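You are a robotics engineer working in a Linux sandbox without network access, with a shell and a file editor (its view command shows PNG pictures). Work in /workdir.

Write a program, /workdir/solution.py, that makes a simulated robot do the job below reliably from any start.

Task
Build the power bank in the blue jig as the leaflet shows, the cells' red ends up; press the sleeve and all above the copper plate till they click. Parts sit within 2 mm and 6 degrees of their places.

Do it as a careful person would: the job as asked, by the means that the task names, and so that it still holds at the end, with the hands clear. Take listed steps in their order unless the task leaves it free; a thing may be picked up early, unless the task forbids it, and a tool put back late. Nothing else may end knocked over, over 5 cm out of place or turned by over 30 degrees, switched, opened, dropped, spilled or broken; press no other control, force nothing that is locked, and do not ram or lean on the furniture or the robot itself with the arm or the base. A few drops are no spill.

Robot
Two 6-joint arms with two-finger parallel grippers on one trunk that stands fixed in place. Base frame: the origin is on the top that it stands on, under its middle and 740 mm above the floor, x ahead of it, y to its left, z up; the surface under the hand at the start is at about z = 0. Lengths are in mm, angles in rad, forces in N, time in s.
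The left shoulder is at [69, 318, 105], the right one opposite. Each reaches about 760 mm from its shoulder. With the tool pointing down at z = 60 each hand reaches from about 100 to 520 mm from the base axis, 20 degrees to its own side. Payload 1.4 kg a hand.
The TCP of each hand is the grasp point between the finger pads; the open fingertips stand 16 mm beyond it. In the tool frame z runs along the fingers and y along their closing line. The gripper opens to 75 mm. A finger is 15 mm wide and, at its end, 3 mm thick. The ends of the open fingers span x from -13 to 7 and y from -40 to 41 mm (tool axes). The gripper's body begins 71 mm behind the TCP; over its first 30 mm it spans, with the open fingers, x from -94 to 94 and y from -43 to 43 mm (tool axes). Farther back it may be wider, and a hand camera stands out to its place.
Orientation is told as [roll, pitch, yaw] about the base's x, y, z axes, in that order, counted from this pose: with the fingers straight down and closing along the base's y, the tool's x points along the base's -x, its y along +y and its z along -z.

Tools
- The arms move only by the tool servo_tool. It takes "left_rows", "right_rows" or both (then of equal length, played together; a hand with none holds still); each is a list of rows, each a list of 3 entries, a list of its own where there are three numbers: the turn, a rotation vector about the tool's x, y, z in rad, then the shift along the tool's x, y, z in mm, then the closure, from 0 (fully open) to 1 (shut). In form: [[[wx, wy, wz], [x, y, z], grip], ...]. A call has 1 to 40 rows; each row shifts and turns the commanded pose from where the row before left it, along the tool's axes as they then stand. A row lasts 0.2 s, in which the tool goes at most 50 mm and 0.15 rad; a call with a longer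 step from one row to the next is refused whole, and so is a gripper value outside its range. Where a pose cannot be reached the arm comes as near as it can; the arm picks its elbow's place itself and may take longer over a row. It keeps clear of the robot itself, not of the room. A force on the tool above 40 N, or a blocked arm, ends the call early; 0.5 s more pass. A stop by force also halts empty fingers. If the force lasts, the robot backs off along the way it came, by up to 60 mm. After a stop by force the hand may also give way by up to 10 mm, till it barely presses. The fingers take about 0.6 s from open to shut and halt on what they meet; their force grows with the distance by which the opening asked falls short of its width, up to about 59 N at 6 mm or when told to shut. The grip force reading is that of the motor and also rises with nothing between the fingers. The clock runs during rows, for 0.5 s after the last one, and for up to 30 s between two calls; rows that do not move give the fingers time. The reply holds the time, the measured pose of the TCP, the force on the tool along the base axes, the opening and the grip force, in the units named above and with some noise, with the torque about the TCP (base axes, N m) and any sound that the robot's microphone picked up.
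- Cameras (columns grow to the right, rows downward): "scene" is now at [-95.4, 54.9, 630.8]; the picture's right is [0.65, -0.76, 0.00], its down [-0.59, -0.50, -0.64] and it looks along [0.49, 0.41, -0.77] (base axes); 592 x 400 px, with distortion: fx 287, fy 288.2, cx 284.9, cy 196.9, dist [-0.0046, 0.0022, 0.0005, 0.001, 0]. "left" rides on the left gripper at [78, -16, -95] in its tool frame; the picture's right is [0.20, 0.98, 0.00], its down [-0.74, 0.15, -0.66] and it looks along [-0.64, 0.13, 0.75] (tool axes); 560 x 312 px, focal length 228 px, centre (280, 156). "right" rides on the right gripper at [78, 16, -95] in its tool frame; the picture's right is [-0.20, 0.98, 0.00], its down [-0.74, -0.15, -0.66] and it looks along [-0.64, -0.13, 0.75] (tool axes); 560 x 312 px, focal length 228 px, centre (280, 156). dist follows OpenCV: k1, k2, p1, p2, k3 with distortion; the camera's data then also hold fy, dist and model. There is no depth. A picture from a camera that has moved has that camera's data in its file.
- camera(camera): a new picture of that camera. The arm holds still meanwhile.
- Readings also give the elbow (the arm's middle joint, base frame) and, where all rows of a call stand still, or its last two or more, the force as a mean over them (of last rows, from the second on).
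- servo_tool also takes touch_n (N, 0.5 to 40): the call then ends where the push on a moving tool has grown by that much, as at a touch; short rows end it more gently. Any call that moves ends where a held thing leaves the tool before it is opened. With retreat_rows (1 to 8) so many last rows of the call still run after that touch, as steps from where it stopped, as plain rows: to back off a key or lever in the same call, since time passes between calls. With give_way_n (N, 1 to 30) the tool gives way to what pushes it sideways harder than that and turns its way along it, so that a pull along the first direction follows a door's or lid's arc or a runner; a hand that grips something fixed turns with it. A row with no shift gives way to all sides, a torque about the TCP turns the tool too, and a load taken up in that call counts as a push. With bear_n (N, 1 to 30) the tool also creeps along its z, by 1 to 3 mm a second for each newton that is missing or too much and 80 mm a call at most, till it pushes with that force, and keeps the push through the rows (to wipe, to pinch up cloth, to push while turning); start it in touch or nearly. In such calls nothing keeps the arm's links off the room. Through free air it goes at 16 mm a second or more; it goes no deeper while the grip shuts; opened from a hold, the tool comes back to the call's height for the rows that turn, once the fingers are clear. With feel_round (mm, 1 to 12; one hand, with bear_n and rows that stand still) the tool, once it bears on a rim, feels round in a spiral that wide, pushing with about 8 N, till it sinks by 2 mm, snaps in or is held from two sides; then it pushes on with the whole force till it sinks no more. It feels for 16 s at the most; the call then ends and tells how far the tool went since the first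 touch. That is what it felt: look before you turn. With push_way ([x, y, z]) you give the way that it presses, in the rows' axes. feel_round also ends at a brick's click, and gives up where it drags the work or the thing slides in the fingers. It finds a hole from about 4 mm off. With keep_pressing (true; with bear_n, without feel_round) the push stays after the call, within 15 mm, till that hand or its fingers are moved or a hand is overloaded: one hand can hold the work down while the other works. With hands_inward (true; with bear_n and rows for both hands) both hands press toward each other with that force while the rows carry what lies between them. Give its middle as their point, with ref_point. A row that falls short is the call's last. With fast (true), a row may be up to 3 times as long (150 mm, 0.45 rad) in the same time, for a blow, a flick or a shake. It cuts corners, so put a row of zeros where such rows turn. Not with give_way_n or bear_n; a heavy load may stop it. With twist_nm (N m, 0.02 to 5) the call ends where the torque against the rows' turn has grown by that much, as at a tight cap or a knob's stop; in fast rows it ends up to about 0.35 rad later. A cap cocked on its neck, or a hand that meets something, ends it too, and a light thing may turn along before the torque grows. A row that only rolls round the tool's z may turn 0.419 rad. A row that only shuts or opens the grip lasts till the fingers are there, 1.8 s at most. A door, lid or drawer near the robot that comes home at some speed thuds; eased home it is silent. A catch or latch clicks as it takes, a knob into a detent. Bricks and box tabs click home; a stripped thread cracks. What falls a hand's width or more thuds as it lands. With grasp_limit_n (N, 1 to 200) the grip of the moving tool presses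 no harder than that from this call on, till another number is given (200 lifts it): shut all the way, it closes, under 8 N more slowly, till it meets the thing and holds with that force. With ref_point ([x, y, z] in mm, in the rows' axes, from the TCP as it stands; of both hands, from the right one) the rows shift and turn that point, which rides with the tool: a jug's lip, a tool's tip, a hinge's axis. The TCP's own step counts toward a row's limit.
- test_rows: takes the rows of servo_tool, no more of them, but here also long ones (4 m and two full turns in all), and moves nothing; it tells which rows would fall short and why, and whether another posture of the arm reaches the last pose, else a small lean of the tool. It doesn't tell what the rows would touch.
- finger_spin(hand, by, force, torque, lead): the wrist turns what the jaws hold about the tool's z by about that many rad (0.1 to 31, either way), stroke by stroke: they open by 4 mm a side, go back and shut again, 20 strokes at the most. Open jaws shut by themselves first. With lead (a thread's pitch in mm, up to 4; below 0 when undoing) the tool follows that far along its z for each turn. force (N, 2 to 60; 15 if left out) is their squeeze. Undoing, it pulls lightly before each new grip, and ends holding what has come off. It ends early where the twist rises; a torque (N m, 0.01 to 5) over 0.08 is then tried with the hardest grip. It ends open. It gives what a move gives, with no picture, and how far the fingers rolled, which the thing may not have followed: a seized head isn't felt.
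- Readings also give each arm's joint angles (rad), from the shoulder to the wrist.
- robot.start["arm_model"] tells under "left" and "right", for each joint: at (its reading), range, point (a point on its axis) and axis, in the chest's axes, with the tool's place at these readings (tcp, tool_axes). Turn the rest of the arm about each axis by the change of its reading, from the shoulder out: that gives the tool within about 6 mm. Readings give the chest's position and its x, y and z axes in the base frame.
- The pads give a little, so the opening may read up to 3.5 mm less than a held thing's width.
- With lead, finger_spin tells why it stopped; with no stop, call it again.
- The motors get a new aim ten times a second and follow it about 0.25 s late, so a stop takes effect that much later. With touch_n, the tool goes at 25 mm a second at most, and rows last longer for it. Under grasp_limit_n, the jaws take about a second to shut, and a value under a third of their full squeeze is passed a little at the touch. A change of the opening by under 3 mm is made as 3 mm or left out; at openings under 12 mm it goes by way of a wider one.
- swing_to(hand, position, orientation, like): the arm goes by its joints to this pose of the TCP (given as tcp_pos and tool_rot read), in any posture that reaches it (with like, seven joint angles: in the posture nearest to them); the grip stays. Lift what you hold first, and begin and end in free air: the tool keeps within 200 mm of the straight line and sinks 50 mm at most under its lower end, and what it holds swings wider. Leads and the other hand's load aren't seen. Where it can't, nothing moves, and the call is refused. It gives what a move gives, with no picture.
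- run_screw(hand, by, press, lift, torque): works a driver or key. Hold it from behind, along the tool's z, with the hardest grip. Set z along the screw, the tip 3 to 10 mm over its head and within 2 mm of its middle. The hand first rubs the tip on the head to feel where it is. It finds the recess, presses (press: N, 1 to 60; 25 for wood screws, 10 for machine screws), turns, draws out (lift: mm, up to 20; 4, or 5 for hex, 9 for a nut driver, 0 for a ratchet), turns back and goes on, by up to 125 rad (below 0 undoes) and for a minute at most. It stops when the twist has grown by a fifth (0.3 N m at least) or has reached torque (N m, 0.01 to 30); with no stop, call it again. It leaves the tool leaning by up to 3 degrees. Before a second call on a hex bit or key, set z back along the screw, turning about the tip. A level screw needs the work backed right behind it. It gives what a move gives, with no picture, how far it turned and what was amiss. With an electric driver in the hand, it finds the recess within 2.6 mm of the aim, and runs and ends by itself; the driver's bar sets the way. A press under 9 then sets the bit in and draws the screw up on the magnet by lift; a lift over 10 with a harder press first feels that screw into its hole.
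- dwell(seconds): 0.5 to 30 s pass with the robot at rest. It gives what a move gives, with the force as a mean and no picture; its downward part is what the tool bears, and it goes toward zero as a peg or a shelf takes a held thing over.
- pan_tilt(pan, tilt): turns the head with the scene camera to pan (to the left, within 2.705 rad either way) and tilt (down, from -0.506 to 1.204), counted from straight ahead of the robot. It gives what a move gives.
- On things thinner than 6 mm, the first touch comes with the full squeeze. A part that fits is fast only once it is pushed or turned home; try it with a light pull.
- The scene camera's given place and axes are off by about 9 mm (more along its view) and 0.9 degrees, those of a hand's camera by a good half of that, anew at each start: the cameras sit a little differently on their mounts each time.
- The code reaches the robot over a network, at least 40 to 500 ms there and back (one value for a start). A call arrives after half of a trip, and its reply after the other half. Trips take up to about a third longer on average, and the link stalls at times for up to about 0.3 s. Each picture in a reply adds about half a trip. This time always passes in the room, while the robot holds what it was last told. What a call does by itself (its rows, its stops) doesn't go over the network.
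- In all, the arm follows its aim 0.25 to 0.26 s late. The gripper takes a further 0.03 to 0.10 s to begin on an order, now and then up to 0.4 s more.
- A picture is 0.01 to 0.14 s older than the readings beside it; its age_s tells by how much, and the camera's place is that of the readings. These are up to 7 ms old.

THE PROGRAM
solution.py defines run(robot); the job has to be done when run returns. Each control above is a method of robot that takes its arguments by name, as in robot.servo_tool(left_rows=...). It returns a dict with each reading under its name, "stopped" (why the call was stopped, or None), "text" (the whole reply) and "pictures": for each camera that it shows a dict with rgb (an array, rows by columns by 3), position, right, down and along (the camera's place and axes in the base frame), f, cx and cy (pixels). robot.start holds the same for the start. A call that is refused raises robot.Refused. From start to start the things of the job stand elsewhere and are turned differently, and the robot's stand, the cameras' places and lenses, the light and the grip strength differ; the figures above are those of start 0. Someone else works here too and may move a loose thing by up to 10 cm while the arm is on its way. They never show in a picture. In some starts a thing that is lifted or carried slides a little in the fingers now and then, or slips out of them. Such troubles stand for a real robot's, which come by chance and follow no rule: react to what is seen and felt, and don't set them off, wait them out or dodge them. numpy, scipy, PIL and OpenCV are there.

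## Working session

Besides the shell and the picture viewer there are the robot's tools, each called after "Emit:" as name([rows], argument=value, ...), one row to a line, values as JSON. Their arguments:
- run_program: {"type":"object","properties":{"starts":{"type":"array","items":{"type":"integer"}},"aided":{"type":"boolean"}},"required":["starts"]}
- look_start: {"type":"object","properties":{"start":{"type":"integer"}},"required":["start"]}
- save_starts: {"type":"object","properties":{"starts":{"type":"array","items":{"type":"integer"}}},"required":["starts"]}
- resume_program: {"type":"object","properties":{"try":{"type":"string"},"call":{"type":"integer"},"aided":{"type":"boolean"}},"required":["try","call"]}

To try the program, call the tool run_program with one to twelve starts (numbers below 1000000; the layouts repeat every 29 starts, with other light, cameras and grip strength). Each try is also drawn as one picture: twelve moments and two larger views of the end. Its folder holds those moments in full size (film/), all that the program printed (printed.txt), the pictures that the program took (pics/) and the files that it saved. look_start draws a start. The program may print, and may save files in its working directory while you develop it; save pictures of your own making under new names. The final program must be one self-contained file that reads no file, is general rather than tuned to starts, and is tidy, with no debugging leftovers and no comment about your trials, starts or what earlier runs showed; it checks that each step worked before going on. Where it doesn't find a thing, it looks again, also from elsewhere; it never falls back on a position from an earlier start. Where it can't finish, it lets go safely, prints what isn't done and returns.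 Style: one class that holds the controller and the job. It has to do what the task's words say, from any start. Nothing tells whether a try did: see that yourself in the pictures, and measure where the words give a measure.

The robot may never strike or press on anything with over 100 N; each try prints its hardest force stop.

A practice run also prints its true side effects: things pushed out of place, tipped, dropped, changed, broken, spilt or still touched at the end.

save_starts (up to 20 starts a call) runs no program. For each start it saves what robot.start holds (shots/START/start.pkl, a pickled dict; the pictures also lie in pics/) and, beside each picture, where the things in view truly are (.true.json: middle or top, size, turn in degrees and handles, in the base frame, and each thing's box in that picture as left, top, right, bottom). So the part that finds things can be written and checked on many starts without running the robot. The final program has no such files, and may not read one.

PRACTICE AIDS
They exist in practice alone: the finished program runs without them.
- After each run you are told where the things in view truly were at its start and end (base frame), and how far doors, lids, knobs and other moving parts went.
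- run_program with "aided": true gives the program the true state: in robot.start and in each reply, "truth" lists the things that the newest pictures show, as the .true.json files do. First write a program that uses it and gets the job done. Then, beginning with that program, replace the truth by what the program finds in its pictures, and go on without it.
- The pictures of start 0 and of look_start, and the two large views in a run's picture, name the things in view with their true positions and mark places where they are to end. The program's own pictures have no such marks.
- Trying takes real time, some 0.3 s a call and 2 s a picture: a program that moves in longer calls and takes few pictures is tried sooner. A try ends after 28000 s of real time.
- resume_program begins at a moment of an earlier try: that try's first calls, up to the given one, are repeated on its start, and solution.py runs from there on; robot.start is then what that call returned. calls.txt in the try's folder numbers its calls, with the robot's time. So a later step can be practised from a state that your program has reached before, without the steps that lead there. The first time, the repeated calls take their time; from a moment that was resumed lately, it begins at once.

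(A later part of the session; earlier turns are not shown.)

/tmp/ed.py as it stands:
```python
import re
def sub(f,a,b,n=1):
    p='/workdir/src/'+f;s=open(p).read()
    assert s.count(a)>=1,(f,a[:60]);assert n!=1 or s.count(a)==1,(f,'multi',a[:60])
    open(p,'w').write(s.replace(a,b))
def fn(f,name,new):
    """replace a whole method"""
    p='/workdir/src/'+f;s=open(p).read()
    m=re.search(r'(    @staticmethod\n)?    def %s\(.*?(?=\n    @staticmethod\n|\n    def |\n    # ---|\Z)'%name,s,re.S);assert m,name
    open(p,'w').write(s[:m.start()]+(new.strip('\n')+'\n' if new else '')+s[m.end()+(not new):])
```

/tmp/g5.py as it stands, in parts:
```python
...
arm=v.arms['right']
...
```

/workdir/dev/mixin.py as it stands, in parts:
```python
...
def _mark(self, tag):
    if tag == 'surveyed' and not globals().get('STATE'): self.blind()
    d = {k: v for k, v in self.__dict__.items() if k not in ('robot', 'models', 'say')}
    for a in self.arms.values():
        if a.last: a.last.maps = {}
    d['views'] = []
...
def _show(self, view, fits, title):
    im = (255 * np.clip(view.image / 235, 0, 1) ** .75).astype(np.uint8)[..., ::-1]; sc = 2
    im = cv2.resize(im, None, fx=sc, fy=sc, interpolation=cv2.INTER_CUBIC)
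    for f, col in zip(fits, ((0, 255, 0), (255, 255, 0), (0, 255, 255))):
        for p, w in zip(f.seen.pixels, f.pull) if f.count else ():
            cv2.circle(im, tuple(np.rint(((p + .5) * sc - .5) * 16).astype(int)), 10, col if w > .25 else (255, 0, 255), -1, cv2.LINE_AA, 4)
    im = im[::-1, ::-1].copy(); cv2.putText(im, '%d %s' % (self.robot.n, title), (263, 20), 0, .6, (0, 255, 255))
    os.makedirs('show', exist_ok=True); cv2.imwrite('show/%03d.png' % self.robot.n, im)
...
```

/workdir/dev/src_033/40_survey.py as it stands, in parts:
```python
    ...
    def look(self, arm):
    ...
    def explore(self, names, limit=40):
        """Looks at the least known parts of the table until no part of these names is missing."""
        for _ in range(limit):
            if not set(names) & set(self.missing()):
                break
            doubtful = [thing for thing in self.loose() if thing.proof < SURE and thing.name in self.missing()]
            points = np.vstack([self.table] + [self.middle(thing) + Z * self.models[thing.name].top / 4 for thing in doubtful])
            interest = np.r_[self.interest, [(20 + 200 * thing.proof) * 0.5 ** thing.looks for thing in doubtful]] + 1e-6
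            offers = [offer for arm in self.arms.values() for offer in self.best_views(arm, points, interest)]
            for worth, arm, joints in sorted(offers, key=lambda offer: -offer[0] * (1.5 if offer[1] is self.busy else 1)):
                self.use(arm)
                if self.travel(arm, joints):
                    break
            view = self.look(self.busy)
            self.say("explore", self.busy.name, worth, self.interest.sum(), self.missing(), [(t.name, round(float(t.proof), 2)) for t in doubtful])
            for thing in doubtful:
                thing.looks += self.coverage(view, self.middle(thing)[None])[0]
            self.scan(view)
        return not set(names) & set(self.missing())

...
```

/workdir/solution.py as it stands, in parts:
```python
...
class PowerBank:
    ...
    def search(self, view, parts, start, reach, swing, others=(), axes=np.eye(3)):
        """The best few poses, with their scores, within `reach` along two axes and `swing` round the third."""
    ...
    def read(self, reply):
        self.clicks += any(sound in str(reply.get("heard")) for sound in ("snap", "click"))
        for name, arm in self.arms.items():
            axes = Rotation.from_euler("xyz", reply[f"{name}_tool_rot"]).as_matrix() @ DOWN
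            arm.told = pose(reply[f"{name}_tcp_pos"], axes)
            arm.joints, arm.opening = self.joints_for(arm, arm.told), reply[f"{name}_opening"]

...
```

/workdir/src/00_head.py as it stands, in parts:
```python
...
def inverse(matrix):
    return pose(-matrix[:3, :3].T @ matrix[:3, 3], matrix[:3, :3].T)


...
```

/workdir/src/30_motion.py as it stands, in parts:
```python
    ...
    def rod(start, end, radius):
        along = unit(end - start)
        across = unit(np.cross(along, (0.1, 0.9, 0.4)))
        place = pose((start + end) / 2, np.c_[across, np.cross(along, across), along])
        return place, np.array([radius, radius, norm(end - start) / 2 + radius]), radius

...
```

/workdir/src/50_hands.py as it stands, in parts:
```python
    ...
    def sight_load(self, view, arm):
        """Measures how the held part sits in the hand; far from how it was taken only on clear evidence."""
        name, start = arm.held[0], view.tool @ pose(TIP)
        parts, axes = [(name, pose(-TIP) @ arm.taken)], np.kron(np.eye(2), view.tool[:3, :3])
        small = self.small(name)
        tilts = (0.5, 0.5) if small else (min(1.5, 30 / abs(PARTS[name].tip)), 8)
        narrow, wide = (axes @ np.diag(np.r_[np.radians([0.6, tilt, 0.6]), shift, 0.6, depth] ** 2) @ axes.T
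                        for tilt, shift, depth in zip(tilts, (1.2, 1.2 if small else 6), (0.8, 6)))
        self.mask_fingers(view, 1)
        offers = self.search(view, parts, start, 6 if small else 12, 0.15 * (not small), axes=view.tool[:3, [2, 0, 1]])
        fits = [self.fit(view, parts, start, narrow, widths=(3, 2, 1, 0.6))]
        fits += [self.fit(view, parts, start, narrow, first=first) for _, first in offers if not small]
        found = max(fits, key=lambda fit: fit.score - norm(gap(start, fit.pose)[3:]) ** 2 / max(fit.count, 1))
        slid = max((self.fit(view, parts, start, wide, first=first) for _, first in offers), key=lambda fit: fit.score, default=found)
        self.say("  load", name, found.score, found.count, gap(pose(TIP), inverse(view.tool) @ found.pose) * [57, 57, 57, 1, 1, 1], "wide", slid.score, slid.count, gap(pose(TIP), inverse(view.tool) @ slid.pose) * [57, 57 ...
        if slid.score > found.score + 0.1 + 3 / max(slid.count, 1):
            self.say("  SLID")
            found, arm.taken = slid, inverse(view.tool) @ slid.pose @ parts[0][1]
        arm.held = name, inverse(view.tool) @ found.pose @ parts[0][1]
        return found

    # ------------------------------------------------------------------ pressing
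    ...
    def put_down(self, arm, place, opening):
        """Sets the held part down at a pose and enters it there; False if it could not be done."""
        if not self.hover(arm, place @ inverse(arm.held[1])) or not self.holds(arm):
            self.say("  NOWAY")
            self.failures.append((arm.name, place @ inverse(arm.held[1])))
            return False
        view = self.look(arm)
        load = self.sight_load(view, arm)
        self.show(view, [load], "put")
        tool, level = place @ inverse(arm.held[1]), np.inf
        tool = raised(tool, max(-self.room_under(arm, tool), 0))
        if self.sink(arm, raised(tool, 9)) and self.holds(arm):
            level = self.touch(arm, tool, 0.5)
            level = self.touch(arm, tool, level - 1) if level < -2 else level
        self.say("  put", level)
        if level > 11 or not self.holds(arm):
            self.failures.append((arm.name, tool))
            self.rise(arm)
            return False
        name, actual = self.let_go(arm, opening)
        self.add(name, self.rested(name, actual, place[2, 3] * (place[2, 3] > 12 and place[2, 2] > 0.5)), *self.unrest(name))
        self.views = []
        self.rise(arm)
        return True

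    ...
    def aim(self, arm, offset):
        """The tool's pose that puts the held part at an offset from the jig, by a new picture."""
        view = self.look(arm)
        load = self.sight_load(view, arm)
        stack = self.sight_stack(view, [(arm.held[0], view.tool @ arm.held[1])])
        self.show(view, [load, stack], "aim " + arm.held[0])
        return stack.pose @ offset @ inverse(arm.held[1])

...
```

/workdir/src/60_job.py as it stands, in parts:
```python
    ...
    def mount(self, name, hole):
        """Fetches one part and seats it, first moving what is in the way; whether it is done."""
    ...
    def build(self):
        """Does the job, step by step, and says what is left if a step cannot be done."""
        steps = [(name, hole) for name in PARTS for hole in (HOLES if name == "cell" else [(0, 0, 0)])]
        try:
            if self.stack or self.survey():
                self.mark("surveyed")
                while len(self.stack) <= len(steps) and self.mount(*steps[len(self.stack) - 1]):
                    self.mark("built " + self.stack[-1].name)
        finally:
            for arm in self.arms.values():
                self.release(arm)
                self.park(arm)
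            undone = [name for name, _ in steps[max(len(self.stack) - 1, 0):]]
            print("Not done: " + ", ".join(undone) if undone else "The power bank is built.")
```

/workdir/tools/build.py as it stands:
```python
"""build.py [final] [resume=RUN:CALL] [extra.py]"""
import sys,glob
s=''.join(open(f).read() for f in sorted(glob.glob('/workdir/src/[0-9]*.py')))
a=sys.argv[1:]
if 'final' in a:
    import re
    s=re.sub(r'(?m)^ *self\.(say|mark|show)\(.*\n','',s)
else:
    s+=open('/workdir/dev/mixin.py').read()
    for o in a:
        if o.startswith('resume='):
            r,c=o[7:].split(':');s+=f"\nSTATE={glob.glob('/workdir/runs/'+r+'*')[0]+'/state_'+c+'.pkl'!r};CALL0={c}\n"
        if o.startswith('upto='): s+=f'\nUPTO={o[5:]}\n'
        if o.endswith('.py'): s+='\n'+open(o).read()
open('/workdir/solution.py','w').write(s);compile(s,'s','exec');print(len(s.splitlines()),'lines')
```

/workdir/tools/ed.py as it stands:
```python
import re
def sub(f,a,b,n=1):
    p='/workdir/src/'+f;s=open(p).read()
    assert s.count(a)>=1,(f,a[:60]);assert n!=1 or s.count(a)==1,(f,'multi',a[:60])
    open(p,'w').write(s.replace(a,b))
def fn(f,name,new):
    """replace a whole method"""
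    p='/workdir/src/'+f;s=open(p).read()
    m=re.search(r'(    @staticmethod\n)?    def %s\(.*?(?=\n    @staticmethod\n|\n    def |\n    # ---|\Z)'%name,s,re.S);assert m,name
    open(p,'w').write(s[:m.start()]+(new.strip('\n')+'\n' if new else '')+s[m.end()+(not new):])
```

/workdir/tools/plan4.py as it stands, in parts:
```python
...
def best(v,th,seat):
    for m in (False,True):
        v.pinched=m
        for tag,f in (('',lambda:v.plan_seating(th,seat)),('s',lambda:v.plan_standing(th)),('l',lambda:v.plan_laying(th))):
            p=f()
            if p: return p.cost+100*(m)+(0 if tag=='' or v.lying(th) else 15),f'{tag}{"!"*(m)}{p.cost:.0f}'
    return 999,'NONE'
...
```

```bash
cd /workdir && python - <<'E'
exec(open('tools/ed.py').read())
sub('60_job.py','''                while len(self.stack) <= len(steps) and self.mount(*steps[len(self.stack) - 1]):
                    self.mark("built " + self.stack[-1].name)
''','''                for name, hole in steps[len(self.stack) - 1:]:
                    if not self.mount(name, hole):
                        break
                    self.mark("built " + name)
''')
E
cat > tools/lint.py <<'E'
import ast,re,sys
s=open('/workdir/solution.py').read();t=ast.parse(s)
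names=[n.id for n in ast.walk(t) if isinstance(n,ast.Name) and isinstance(n.ctx,ast.Load)];attrs=[n.attr for n in ast.walk(t) if isinstance(n,ast.Attribute) and isinstance(n.ctx,ast.Load)]
for n in ast.walk(t):
    if isinstance(n,ast.FunctionDef):
        if n.name not in names+attrs+['run','__init__']: print('unused def',n.name)
        st={x.id for x in ast.walk(n) if isinstance(x,ast.Name) and isinstance(x.ctx,ast.Store)}|{a.arg for a in n.args.args}
        ld={x.id for x in ast.walk(n) if isinstance(x,ast.Name) and isinstance(x.ctx,ast.Load)}
        u=st-ld-{'_','self'}
        if u: print('unused var',n.name,u)
for n in t.body:
    if isinstance(n,ast.Assign):
        for x in ast.walk(n.targets[0]):
            if isinstance(x,ast.Name) and x.id not in names: print('unused const',x.id)
for n in ast.walk(t):
    if isinstance(n,ast.Attribute) and isinstance(n.ctx,ast.Store) and n.attr not in attrs: print('unused attr',n.attr)
    if isinstance(n,ast.Call) and getattr(n.func,'id','')=='Record':
        for k in n.keywords:
            if k.arg and k.arg not in attrs: print('unused field',k.arg)
import builtins
defined={x.id for x in ast.walk(t) if isinstance(x,ast.Name) and isinstance(x.ctx,ast.Store)}|{a.arg for x in ast.walk(t) if isinstance(x,(ast.FunctionDef,ast.Lambda)) for a in x.args.args+[x.args.vararg,x.args.kwarg]+x.args.kwonlyargs if a}|{x.name for x in ast.walk(t) if isinstance(x,(ast.FunctionDef,ast.ClassDef))}|set(dir(builtins))|{'np','cv2','itertools','Record','Rotation'}
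print('undefined',set(names)-defined)
print('long',sum(len(l)>120 for l in s.splitlines()),'nodoc',[n.name for n in ast.walk(t) if isinstance(n,ast.FunctionDef) and not ast.get_docstring(n) and len(n.body)>3])
print([l.strip()[:80] for l in s.splitlines() if re.search(r'\b(say|mark|show)\(|print\(|open\(',l)])
E
python tools/build.py final && python tools/lint.py; grep -n '.\{121,\}' src/[0-4]*.py | grep -v "self.say" | sed 's/^src\///; s/:  */: /' | cut -c1-190
```

```text
2413 lines
unused var explore {'worth'}
unused var put_down {'load'}
unused var aim {'load'}
unused field pull
unused field miss
undefined set()
long 76 nodoc ['__init__', 'own_edges', 'view_of', 'mask_fingers', 'rod', 'look', 'find_jig', 'sight_fingers', 'learn', 'upright_grasps']
['print("Not done: " + ", ".join(undone) if undone else "The power bank is built."']
05_shapes.py:48:GUARD_FINGER = np.array([(8, 2.5, 15, 0), (-6, -3.5, 0, 11), (-10, -3.5, -11, 14), (-84, 14.5, -58, 9), (-50, 6.5, -55, 17),
10_arms.py:104: own = spread(thing.wobble, 0.3, 0.3, 0.1) if thing.slot or thing.free < 1 else spread(thing.wobble, 5 + 4 * thing.wobble, 10 if thing.built else 2.5, thing.loft)
10_arms.py:154: prior = np.r_[ERROR_SPREAD, ERROR_SPREAD, np.ravel([(thing.free / 100, thing.free, thing.free, thing.loft) for thing in things])] ** -2.0
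20_vision.py:25: if layer.kind != "mark" and level > heights[int((layer.y + half[1]) * GRID), int((layer.x + half[0]) * GRID)] or layer.kind == "hole":
20_vision.py:27: cv2.fillPoly(paints, polygon, 99 if layer.kind == "hole" and layer.length < 60 or level < 0 else colour, shift=4)
20_vision.py:46: spots.append(np.c_[(cells[:, ::-1] + 0.5) / GRID - half, heights[tuple(cells.T)], np.full(len(cells), colour)])
20_vision.py:49: spots=np.vstack(spots), radius=norm(half - 1), fair=0.2 + 0.9 / norm(half - 1), boxes=self.boxes_of(layers), skin=self.skin_of(layers[0], top))
20_vision.py:341: walls = model.rims[(model.rims[:, 8] == 0) & (model.rims[:, 6] != list(COLOURS).index("steel"))][::1 + int(model.radius / 20)]
30_motion.py:12: solids += [block("", body.length, side, 0, body.high, 0, y) for _, y in mirrored(0, (body.width - side) / 2)]
30_motion.py:58: beyond = np.abs(points @ backs[:, :3, :3].transpose(0, 2, 1) + backs[:, None, :3, 3]) - boxes.halves[chosen, None]
30_motion.py:139: """As few readings of a path as keep each row under a step, a shorter one near the body; the first is left out."""
30_motion.py:235: orders.append(self.chain(arm, np.clip(joints + arm.slack + arm.sag, JOINT_LOW + 0.01, JOINT_HIGH - 0.01))[2])
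40_survey.py:16: return posts + [(other.name, other.pose) for other in self.things if other is not thing and other.name not in ("tray", "foot")]
40_survey.py:57: found.proof = max(found.quality - self.models[thing.name].fair, -0.2) * nearness * np.clip(2 * found.share - 0.7, 0, 1)
40_survey.py:119: points = np.array([self.unproject(view, pixel, part.level + min(height, 9))[:2] for pixel in blob[::len(blob) // 60 + 1]])
40_survey.py:149: if not (0.5 < extent / size < 1.7 and norm(ray) < 330 and self.on_table(spot, view.pose[:3, 3])) or self.lookup(mask, blob).mean() < 0.5:
40_survey.py:151: self.try_out(view, name, self.guesses(view, name, blob, height), 4 if model.radius < 15 else 10 + height / 3, mask)
40_survey.py:160: fits = [self.grade(view, parts, self.fit(view, parts, place, spread(wobble + 0.3, 20, 10, loft + 0.7), others), others)
40_survey.py:189: return self.tipped(name, (*middle[:2], level), np.arctan2(place[1, 2], place[0, 2]), tilt if tilt < 0.9 else np.pi / 2)
40_survey.py:199: if large.name == "tray" and small.name != "tray" or large.name in BEARERS and self.models[small.name].radius < 15:
40_survey.py:202: beyond = np.abs(carry(inverse(large.pose), self.middle(small)) - Z * model.top / 2) - np.r_[model.half, model.top / 2 + 10]
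40_survey.py:221: if proof < 0.03 or self.unlikely(thing) or any(other.built or self.weigh(other)[1] > proof - 0.02 for other in rivals):
40_survey.py:241: for name in sorted({*self.missing(), *self.tall(), *(thing.name for thing in view.denied)}, key=lambda name: -self.models[name].radius * self.models[name].top):
40_survey.py:247: if first.name == second.name and min(first.proof, second.proof) >= 0 and not second.built and self.clash(first, second):
40_survey.py:272: maps = {colour: np.max([cv2.remap(self.colour_map(view, colour), np.float32(self.project(view, grid)), None, cv2.INTER_LINEAR)
40_survey.py:277: count, labels, stats, _ = cv2.connectedComponentsWithStats(cv2.morphologyEx(paper, cv2.MORPH_CLOSE, np.ones((9, 9))))
40_survey.py:278: for label in np.flatnonzero((stats[:, 2] > 40) & (stats[:, 1] + stats[:, 3] == len(ahead)) & (np.arange(count) > 0)):
40_survey.py:286: place = flat(offset + slope * (low + high) / 2, (low + high) / 2, 0, -slope) @ pose(axes=turn(Y * LEAFLET_LEAN))
40_survey.py:295: axes = turn(np.cross(outward, Z) * lean) @ turn(outward * roll) @ turn(Z * (np.arctan2(*outward[1::-1]) + yaw)) @ DOWN
40_survey.py:319: postures.sort(key=lambda joints: -min([norm((joints - view.joints) * (2, 1, 1, 1, 2, 0.6)) for view in views] + [9]))
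40_survey.py:346: shown &= (self.lookup(view.free, pixels) > 0) & (-rays[:, 2] > 0.5 * norm(rays)) & (rays @ view.pose[:3, 2] > 50)
40_survey.py:384: return [(self.coverage(view, points, True) @ interest, arm, joints) for _, joints, view in itertools.islice(free, 6)]
40_survey.py:399: points = np.vstack([self.table] + [self.middle(thing) + Z * self.models[thing.name].top / 4 for thing in doubtful])
40_survey.py:400: interest = np.r_[self.interest, [(20 + 200 * thing.proof) * 0.5 ** thing.looks for thing in doubtful]] + 1e-6
40_survey.py:402: for worth, arm, joints in sorted(offers, key=lambda offer: -offer[0] * (1.5 if offer[1] is self.busy else 1)):
40_survey.py:415: parts = [(thing.name, inverse(self.jig.pose) @ thing.pose) for thing in self.things if self.models[thing.name].radius > 30]
40_survey.py:427: fits = [self.locate(view, [(name, np.eye(4))], self.jig.pose @ flat(*offset), spread(0.3, 20, 50, 0.5), 80, 0.4, self.around())
40_survey.py:454: self.table = np.array([(a, b, 10) for a in np.arange(-15, x + 300, 15) for b in np.arange(y - 370, y + 520, 15) if self.on_table((a, b))], float)
45_plan.py:17: """The poses in which a part is the same as in this one, for all that is known, and a hand can close on it level."""
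45_plan.py:28: skews = [(7 * bool(yaw) + 5 * bool(roll), (yaw, 0, roll)) for yaw in (0, -0.35, 0.35) for roll in (0, -0.22, 0.22)]
45_plan.py:61: return [self.grasp(pose((np.sign(angle) * max(1.3 + 6 * abs(np.cos(angle)) - width / 2, -4), 0, level)), angle, width, cost)
45_plan.py:67: return [self.grasp(pose((width / 2 - 2 - 6 * np.sin(abs(angle)), 0, top / 2), np.c_[-way * Y, way * Z, -X]), angle, top, 3 + 4 * abs(angle))
45_plan.py:76: postures.append(self.reach(arm, raised(tool, height), 0.011 if self.pinched else 0.03, min(grasp.width + 11, 75)))
45_plan.py:81: return cramped + 10 * np.maximum(0.25 - margins, 0).sum() + norm(tool[:3, 3] - arm.base) / 150 + abs(postures[0][5])
45_plan.py:132: return sum(6 for name, other in self.failures if name == arm.name and norm(gap(tool, other) * (60, 60, 60, 1, 1, 1)) < 14)
45_plan.py:136: return self.cheapest(arm, places, grasp, rise, lambda tool: self.weigh_pick(arm, tool, grasp.width, boxes), limit)
45_plan.py:139: return self.cheapest(arm, places, grasp, rise, lambda tool: self.weigh_put(arm, tool, grasp.width, boxes, slack), limit)
45_plan.py:153: best = Record(cost=cost + pick.cost + put.cost, thing=thing, arm=arm, grasp=grasp, pick=pick, put=put,
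45_plan.py:202: ways = [min((more + self.strain(arm, flat(*point, 0, yaw), grasp) for arm, grasp, more in onward), default=np.inf) for yaw in yaws]
45_plan.py:205: targets += [(cost + way + more, self.tipped(name, (*point, 0), yaw, np.radians(lean)) @ flat(0, 0, 0, spin))
45_plan.py:207: grasps = self.lying_grasps(name, RAISING) if lying else self.upright_grasps(name) + self.outstretched_grasps(name)
45_plan.py:217: grasps += self.lying_grasps(name, {180 - tilt: cost for tilt, cost in RAISING.items()}, 0.4) * (name == "cell")
45_plan.py:220: grasps = self.lying_grasps(name, {90 + tilt: (tilt / 18) ** 2 for tilt in range(-36, 37, 9)}) + self.end_grasps(name)
```

```bash
cd /workdir && cp -r src dev/src_039 && python - <<'E'
exec(open('tools/ed.py').read())
sub('30_motion.py','As few readings of a path as keep each row under a step, a shorter one near the body; the first is left out.','As few readings of a path, bar the first, as keep each row under a step, a shorter one near the body.')
sub('45_plan.py','The poses in which a part is the same as in this one, for all that is known, and a hand can close on it level.','The poses in which a part is as in this one, for all that is known, and a hand can close on it level.')
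sub('40_survey.py','for worth, arm, joints in sorted(offers','for _, arm, joints in sorted(offers')
sub('40_survey.py','self.say("explore", self.busy.name, worth,','self.say("explore", self.busy.name,')
sub('50_hands.py','''        load = self.sight_load(view, arm)
        self.show(view, [load], "put")
''','''        self.sight_load(view, arm)
''')
sub('50_hands.py','''        view = self.look(arm)
        self.sight_load(view, arm)
        tool, level''','''        self.sight_load(self.look(arm), arm)
        tool, level''')
sub('50_hands.py','''        load = self.sight_load(view, arm)
        stack =''','''        self.sight_load(view, arm)
        stack =''')
sub('50_hands.py','self.show(view, [load, stack], "aim "','self.show(view, [stack], "aim "')
sub('50_hands.py','''        arm.held = name, inverse(view.tool) @ found.pose @ parts[0][1]
        return found
''','''        arm.held = name, inverse(view.tool) @ found.pose @ parts[0][1]
''')
E
grep -n "pull=\|miss=\|\.pull\|\.miss\b" src/*.py | cut -c1-200
for f in own_edges view_of mask_fingers rod look find_jig sight_fingers learn; do grep -h -A3 "def $f(" src/*.py | cut -c1-140; done
cat > tools/wrap.py <<'E'
import tokenize,io,ast,glob,re
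W=120
def cands(lines,i):
    src=''.join(lines); st=[]; out=[]; prev=None; first=None; start=None
    for t in tokenize.generate_tokens(io.StringIO(src).readline):
        if t.start[0]>i+1: break
        if t.type in(tokenize.NEWLINE,): start=None
        if t.type in(tokenize.NL,tokenize.COMMENT,tokenize.INDENT,tokenize.DEDENT,tokenize.NEWLINE): continue
        if start is None: start=t.start[0]
        if t.start[0]==i+1 and prev is not None and prev.end[0]==i+1:
            k={'for':0,'if':1.5,'else':2,'or':1,'and':2}.get(t.string)
            if k is None and prev.string==',': k=3
            if k is None and t.string in('+','-','*','@','&','|','/','<','>') and prev.end[1]<t.start[1] and (prev.type in(tokenize.NAME,tokenize.NUMBER) or prev.string in ')]') and prev.string not in('return','in','else','if','or','and'): k=5 if t.string in'+-&|' else 8
            if k is not None: out.append((len(st),k,t.start[1],st[-1] if st else None))
        if t.string in'([{' and t.type==tokenize.OP: st.append(t.end)
        elif t.string in')]}' and t.type==tokenize.OP: st.pop()
        prev=t
    return out,start==i+1 or start is None
def wrap(text):
    lines=text.splitlines(True); i=0
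    while i<len(lines):
        l=lines[i].rstrip('\n')
        if len(l)>W and not re.match(r' *self\.(say|show|mark)\(',l):
            C,_=cands(lines,i); ind=len(l)-len(l.lstrip()); best=None
            m=re.match(r' *(if |elif |while |return |[\w., ]+ [+|]?= )',l)
            bal=sum(l.count(a)-l.count(b) for a,b in('()','[]','{}'))==0
            for d,k,c,op in C:
                if d: col=op[1]; a,b=l[:c].rstrip(),' '*col+l[c:]
                elif m and bal and c>m.end() and k!=3:
                    e=m.end(); blk=l.endswith(':'); col=ind+8 if blk else e+1
                    a=l[:e]+'('+l[e:c].rstrip(); b=' '*col+(l[c:-1]+'):' if blk else l[c:]+')')
                else: continue
                if len(a)>W: continue
                s=d*4+k+abs(len(a)-len(b))/45+12*(len(b)>W)+(len(b.strip())<14)*4+(len(a.strip())<20)*4
                if best is None or s<best[0]: best=(s,a,b)
            if best: lines[i:i+1]=[best[1]+'\n',best[2]+'\n']
            else: print('cannot',l)
        i+=1
    return ''.join(lines)
fs=sorted(glob.glob('/workdir/src/[0-9]*.py')); T=[open(f).read() for f in fs]; a0=ast.dump(ast.parse(''.join(T)))
N=[wrap(t) for t in T]
assert ast.dump(ast.parse(''.join(N)))==a0
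for f,t in zip(fs,N): open(f,'w').write(t)
E
```

```text
src/20_vision.py:302:                      count=len(slopes), seen=seen, pull=pull[best], miss=offsets[best] - slopes @ shift)
    def own_edges(self, name, place, view):
        model, eye = self.models[name], carry(inverse(place), view.pose[:3, 3])
        scale = view.f / norm(eye - Z * model.top / 2)
        rims = model.rims[::int(max(1, 2.2 / (SPACING * scale)))]
    def view_of(self, camera, picture):
        rgb, f = np.asarray(picture["rgb"]), picture["f"]
        centre = np.array([picture["cx"], picture["cy"]]) - 0.5
        if "dist" in picture:
    def mask_fingers(self, view, margin=3):
        view.free[:] = 1
        rail = np.array(list(itertools.product((-30, 12), (-62, 62), (-60, -70))))
        pieces = [corners[k:k + 2].reshape(-1, 3) for corners in self.finger_corners(view.opening)
    def rod(start, end, radius):
        along = unit(end - start)
        across = unit(np.cross(along, (0.1, 0.9, 0.4)))
        place = pose((start + end) / 2, np.c_[across, np.cross(along, across), along])
    def look(self, arm):
        view = self.view_of(arm.name, self.robot.camera(camera=arm.name)["pictures"][arm.name])
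        view.joints = self.joints_for(arm, view.told @ inverse(arm.mount))
        view.opening = arm.opening + 1.6 * bool(arm.held)
    def find_jig(self, views):
        fits = []
        for view in views:
            for blob in self.blobs(view, "blue", view.free, 250)[:6]:
    def sight_fingers(self, view):
        free, view.free = view.free, np.ones_like(view.free)
        parts, doubt = [("fingers", np.eye(4))], spread(0.8, 0.8, 6, 6)
        fits = [self.fit(view, parts, view.tool, doubt, first=first, widths=(3, 2, 1, 0.6))
    def learn(self, view):
        self.sight_fingers(view)
        found = self.sight(view, self.jig)
        if found.quality > 0.27 and found.share > 0.4:
```

```bash
cd /workdir && sed -n 296,303p src/20_vision.py; sed -n '/def learn(/,/^    def [a-z_]*(self/p' src/40_survey.py | head -14; sed -n '/def survey(/,$p' src/40_survey.py; python - <<'E'
exec(open('tools/ed.py').read())
sub('20_vision.py','''count=len(slopes), seen=seen, pull=pull[best], miss=offsets[best] - slopes @ shift)''','''count=len(slopes), seen=seen)''')
s=open('dev/mixin.py').read()
s=s.replace("for p, w in zip(f.seen.pixels, f.pull) if f.count else ():","for p, w in zip(f.seen.pixels, itertools.repeat(1)) if f.count else ():").replace("    if tag == 'surveyed' and not globals().get('STATE'): self.blind()\n","    if tag == 'surveyed' and 'truth' in self.robot.start and not globals().get('STATE'): self.blind()\n")
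open('dev/mixin.py','w').write(s)
import re,glob
docs={'own_edges':'The edges of a part that a view could show if nothing else were there.',
'view_of':'A picture without its distortion, with all that is known of its camera.',
'mask_fingers':"Marks what the fingers hide in a hand camera's view.",
'rod':'A box with round edges that covers a rod.',
'look':"A new view from a hand's camera.",
'find_jig':'The best fit of the jig in some views.',
'sight_fingers':"Measures where a hand's camera sits, by the fingers in its view.",
'learn':"Improves an arm's calibration by a view of the jig.",
'upright_grasps':'Grasps of a part from above, as it stands in the power bank.'}
for f in glob.glob('src/*.py'):
    s=open(f).read()
    for k,d in docs.items(): s=re.sub(r'(    def %s\(.*\):\n)(?!        """)'%k,lambda m:m.group(1)+'        """%s"""\n'%d,s)
    open(f,'w').write(s)
E
grep -h -A12 "def find_jig" src/*.py | cut -c1-140 | tail -9;  grep -h -A12 "def view_of" src/*.py | cut -c1-140 | tail -8
```

```text
                shift = np.linalg.solve(weight + prior, slopes.T @ (pull[best] * offsets[best]) / noise
                                        + prior[:, :6] @ gap(place, start))
            place = nudge(place, shift[:6])
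        weight = weight[:6, :6] - np.outer(weight[6, :6], weight[6, :6]) / (weight[6, 6] + prior[6, 6])
        return Record(pose=place, doubt=np.linalg.inv(weight + prior[:6, :6]), weight=weight, share=seen.share,
                      score=pull[best].sum() / np.where(seen.rows[:, 10] > 0, 1, 0.7).sum(),
                      count=len(slopes), seen=seen, pull=pull[best], miss=offsets[best] - slopes @ shift)

    def learn(self, view):
        self.sight_fingers(view)
        found = self.sight(view, self.jig)
        if found.quality > 0.27 and found.share > 0.4:
            self.note(view, self.jig, found)
        self.calibrate(3)

    def rescan(self, view):
    def survey(self):
        """Finds the jig, calibrates both arms and finds all parts; False if there is no jig."""
        for arm in self.arms.values():
            self.park(arm)
        scenes = []
        for pans in ((0.55, -0.45), (0.1, 1.0, -0.9)):
            for pan in pans if not self.jig else ():
                self.robot.pan_tilt(pan=pan, tilt=0.95)
                scenes.append(self.view_of("scene", self.robot.camera(camera="scene")["pictures"]["scene"]))
            self.jig = self.jig or self.find_jig(scenes)
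        if not self.jig:
            return False
        x, y = self.jig.pose[:2, 3]
        self.stack, self.walls = [self.jig], self.find_walls(scenes, 25)
        self.table = np.array([(a, b, 10) for a in np.arange(-15, x + 300, 15) for b in np.arange(y - 370, y + 520, 15) if self.on_table((a, b))], float)
        self.interest = np.exp(-norm(self.table - (x + 40, y + 40, 10)) / 400)
        views = []
        for arm in sorted(self.arms.values(), key=lambda arm: -norm(arm.base - self.jig.pose[:3, 3])):
            self.use(arm)
            views += self.study(arm)
        for arm in self.arms.values():
            self.add("foot", pose(arm.base), 0.5, built=True, free=0.01)
        for view in views[::-1]:
            self.rescan(view)
        self.anchor(scenes, 8)
        self.explore(PARTS)
        self.anchor(scenes, 3)
        self.find_furniture(scenes)
        for thing in filter(self.unlikely, self.loose()):
            self.forget(thing, 0)
            self.explore([thing.name], 10)
        self.say([(t.name, self.middle(t).round().tolist(), round(float(t.proof), 2)) for t in self.things])
        return True

            for blob in self.blobs(view, "blue", view.free, 250)[:6]:
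                place = self.unproject(view, blob.mean(0), 10)
                if 100 < place[0] < 450:
                    fits.append(self.locate(view, [("jig", np.eye(4))], flat(*place[:2], 0, -np.pi / 2),
                                            spread(1, 10, 20, 8), 25, 0.2))
        best = max(fits, key=lambda found: found.score * found.share, default=None)
        if best is None or best.score < 0.25:
            return None
        return self.add("jig", flat(*best.pose[:2, 3], 0, yaw_of(best.pose)), 0.1, built=True)
            lens = np.array([[f, 0, centre[0]], [0, picture["fy"], centre[1]], [0, 0, 1]])
            even = np.array([[f, 0, centre[0]], [0, f, centre[1]], [0, 0, 1]])
            rgb = cv2.undistort(rgb, lens, np.array(picture["dist"], float), None, even)
        image = cv2.GaussianBlur(rgb.astype(np.float32), (0, 0), 0.5)
        logs = np.log(cv2.GaussianBlur(image, (0, 0), 0.5) + 10)
        tones = np.dstack([logs[..., 0] - logs[..., 1], logs[..., 2] - logs[..., 1], logs.mean(2)])
        sample = tones[::3, ::3].reshape(-1, 3)
        casts = self.casts.setdefault(camera, [])
```

```bash
cd /workdir && python tools/wrap.py && python tools/build.py final && python tools/lint.py && diff -r dev/src_039 src | grep '^>' | sed -n '20,75p' | cut -c3-125; python tools/build.py
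```

```text
cannot         """Whether a view bears out which way round a part stands that fits one way only; else its record is put right."""
cannot         """Touches the rim of a seat, then its middle by one picture after another, till the load sinks in; its height."""
2492 lines
undefined set()
long 2 nodoc ['__init__']
['print("Not done: " + ", ".join(undone) if undone else "The power bank is built."']
                           & (model.rims[:, 6] != list(COLOURS).index("steel"))][::1 + int(model.radius / 20)]
            solids += [block("", body.length, side, 0, body.high, 0, y)
                       for _, y in mirrored(0, (body.width - side) / 2)]
        """A box with round edges that covers a rod."""
        beyond = (np.abs(points @ backs[:, :3, :3].transpose(0, 2, 1) + backs[:, None, :3, 3])
                  - boxes.halves[chosen, None])
        """As few readings of a path, bar the first, as keep each row under a step, a shorter one near the body."""
            orders.append(self.chain(arm,
                                     np.clip(joints + arm.slack + arm.sag, JOINT_LOW + 0.01, JOINT_HIGH - 0.01))[2])
        return posts + [(other.name, other.pose)
                        for other in self.things if other is not thing and other.name not in ("tray", "foot")]
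        """A new view from a hand's camera."""
        found.proof = max(found.quality - self.models[thing.name].fair,
                          -0.2) * nearness * np.clip(2 * found.share - 0.7, 0, 1)
        points = np.array([self.unproject(view, pixel, part.level + min(height, 9))[:2]
                           for pixel in blob[::len(blob) // 60 + 1]])
                if (not (0.5 < extent / size < 1.7 and norm(ray) < 330 and self.on_table(spot, view.pose[:3, 3]))
                        or self.lookup(mask, blob).mean() < 0.5):
                self.try_out(view, name, self.guesses(view, name, blob, height), 4
                             if model.radius < 15 else 10 + height / 3, mask)
        fits = [self.grade(view, parts,
                           self.fit(view, parts, place, spread(wobble + 0.3, 20, 10, loft + 0.7), others), others)
        return self.tipped(name, (*middle[:2], level), np.arctan2(place[1, 2], place[0, 2]), tilt
                           if tilt < 0.9 else np.pi / 2)
        if (large.name == "tray" and small.name != "tray"
                or large.name in BEARERS and self.models[small.name].radius < 15):
        beyond = (np.abs(carry(inverse(large.pose), self.middle(small)) - Z * model.top / 2)
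                  - np.r_[model.half, model.top / 2 + 10])
        if (proof < 0.03 or self.unlikely(thing)
                or any(other.built or self.weigh(other)[1] > proof - 0.02 for other in rivals)):
        for name in sorted({*self.missing(), *self.tall(), *(thing.name for thing in view.denied)},
                           key=lambda name: -self.models[name].radius * self.models[name].top):
            if (first.name == second.name and min(first.proof, second.proof) >= 0
                    and not second.built and self.clash(first, second)):
        """The best fit of the jig in some views."""
        maps = {colour: np.max([cv2.remap(self.colour_map(view, colour),
                                          np.float32(self.project(view, grid)), None, cv2.INTER_LINEAR)
        count, labels, stats, _ = cv2.connectedComponentsWithStats(cv2.morphologyEx(paper, cv2.MORPH_CLOSE,
                                                                                    np.ones((9, 9))))
        for label in np.flatnonzero((stats[:, 2] > 40) & (stats[:, 1] + stats[:, 3] == len(ahead))
                                    & (np.arange(count) > 0)):
            place = flat(offset + slope * (low + high) / 2, (low + high) / 2,
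                         0, -slope) @ pose(axes=turn(Y * LEAFLET_LEAN))
        axes = (turn(np.cross(outward, Z) * lean) @ turn(outward * roll)
                @ turn(Z * (np.arctan2(*outward[1::-1]) + yaw)) @ DOWN)
        """Measures where a hand's camera sits, by the fingers in its view."""
            postures.sort(key=lambda joints: -min([norm((joints - view.joints) * (2, 1, 1, 1, 2, 0.6))
                                                   for view in views] + [9]))
        """Improves an arm's calibration by a view of the jig."""
        shown &= (self.lookup(view.free, pixels) > 0) & (-rays[:,
                                                               2] > 0.5 * norm(rays)) & (rays @ view.pose[:3, 2] > 50)
        return [(self.coverage(view, points, True) @ interest, arm, joints)
                for _, joints, view in itertools.islice(free, 6)]
            points = np.vstack([self.table] + [self.middle(thing) + Z * self.models[thing.name].top / 4
                                               for thing in doubtful])
            interest = np.r_[self.interest, [(20 + 200 * thing.proof) * 0.5 ** thing.looks
2599 lines
```

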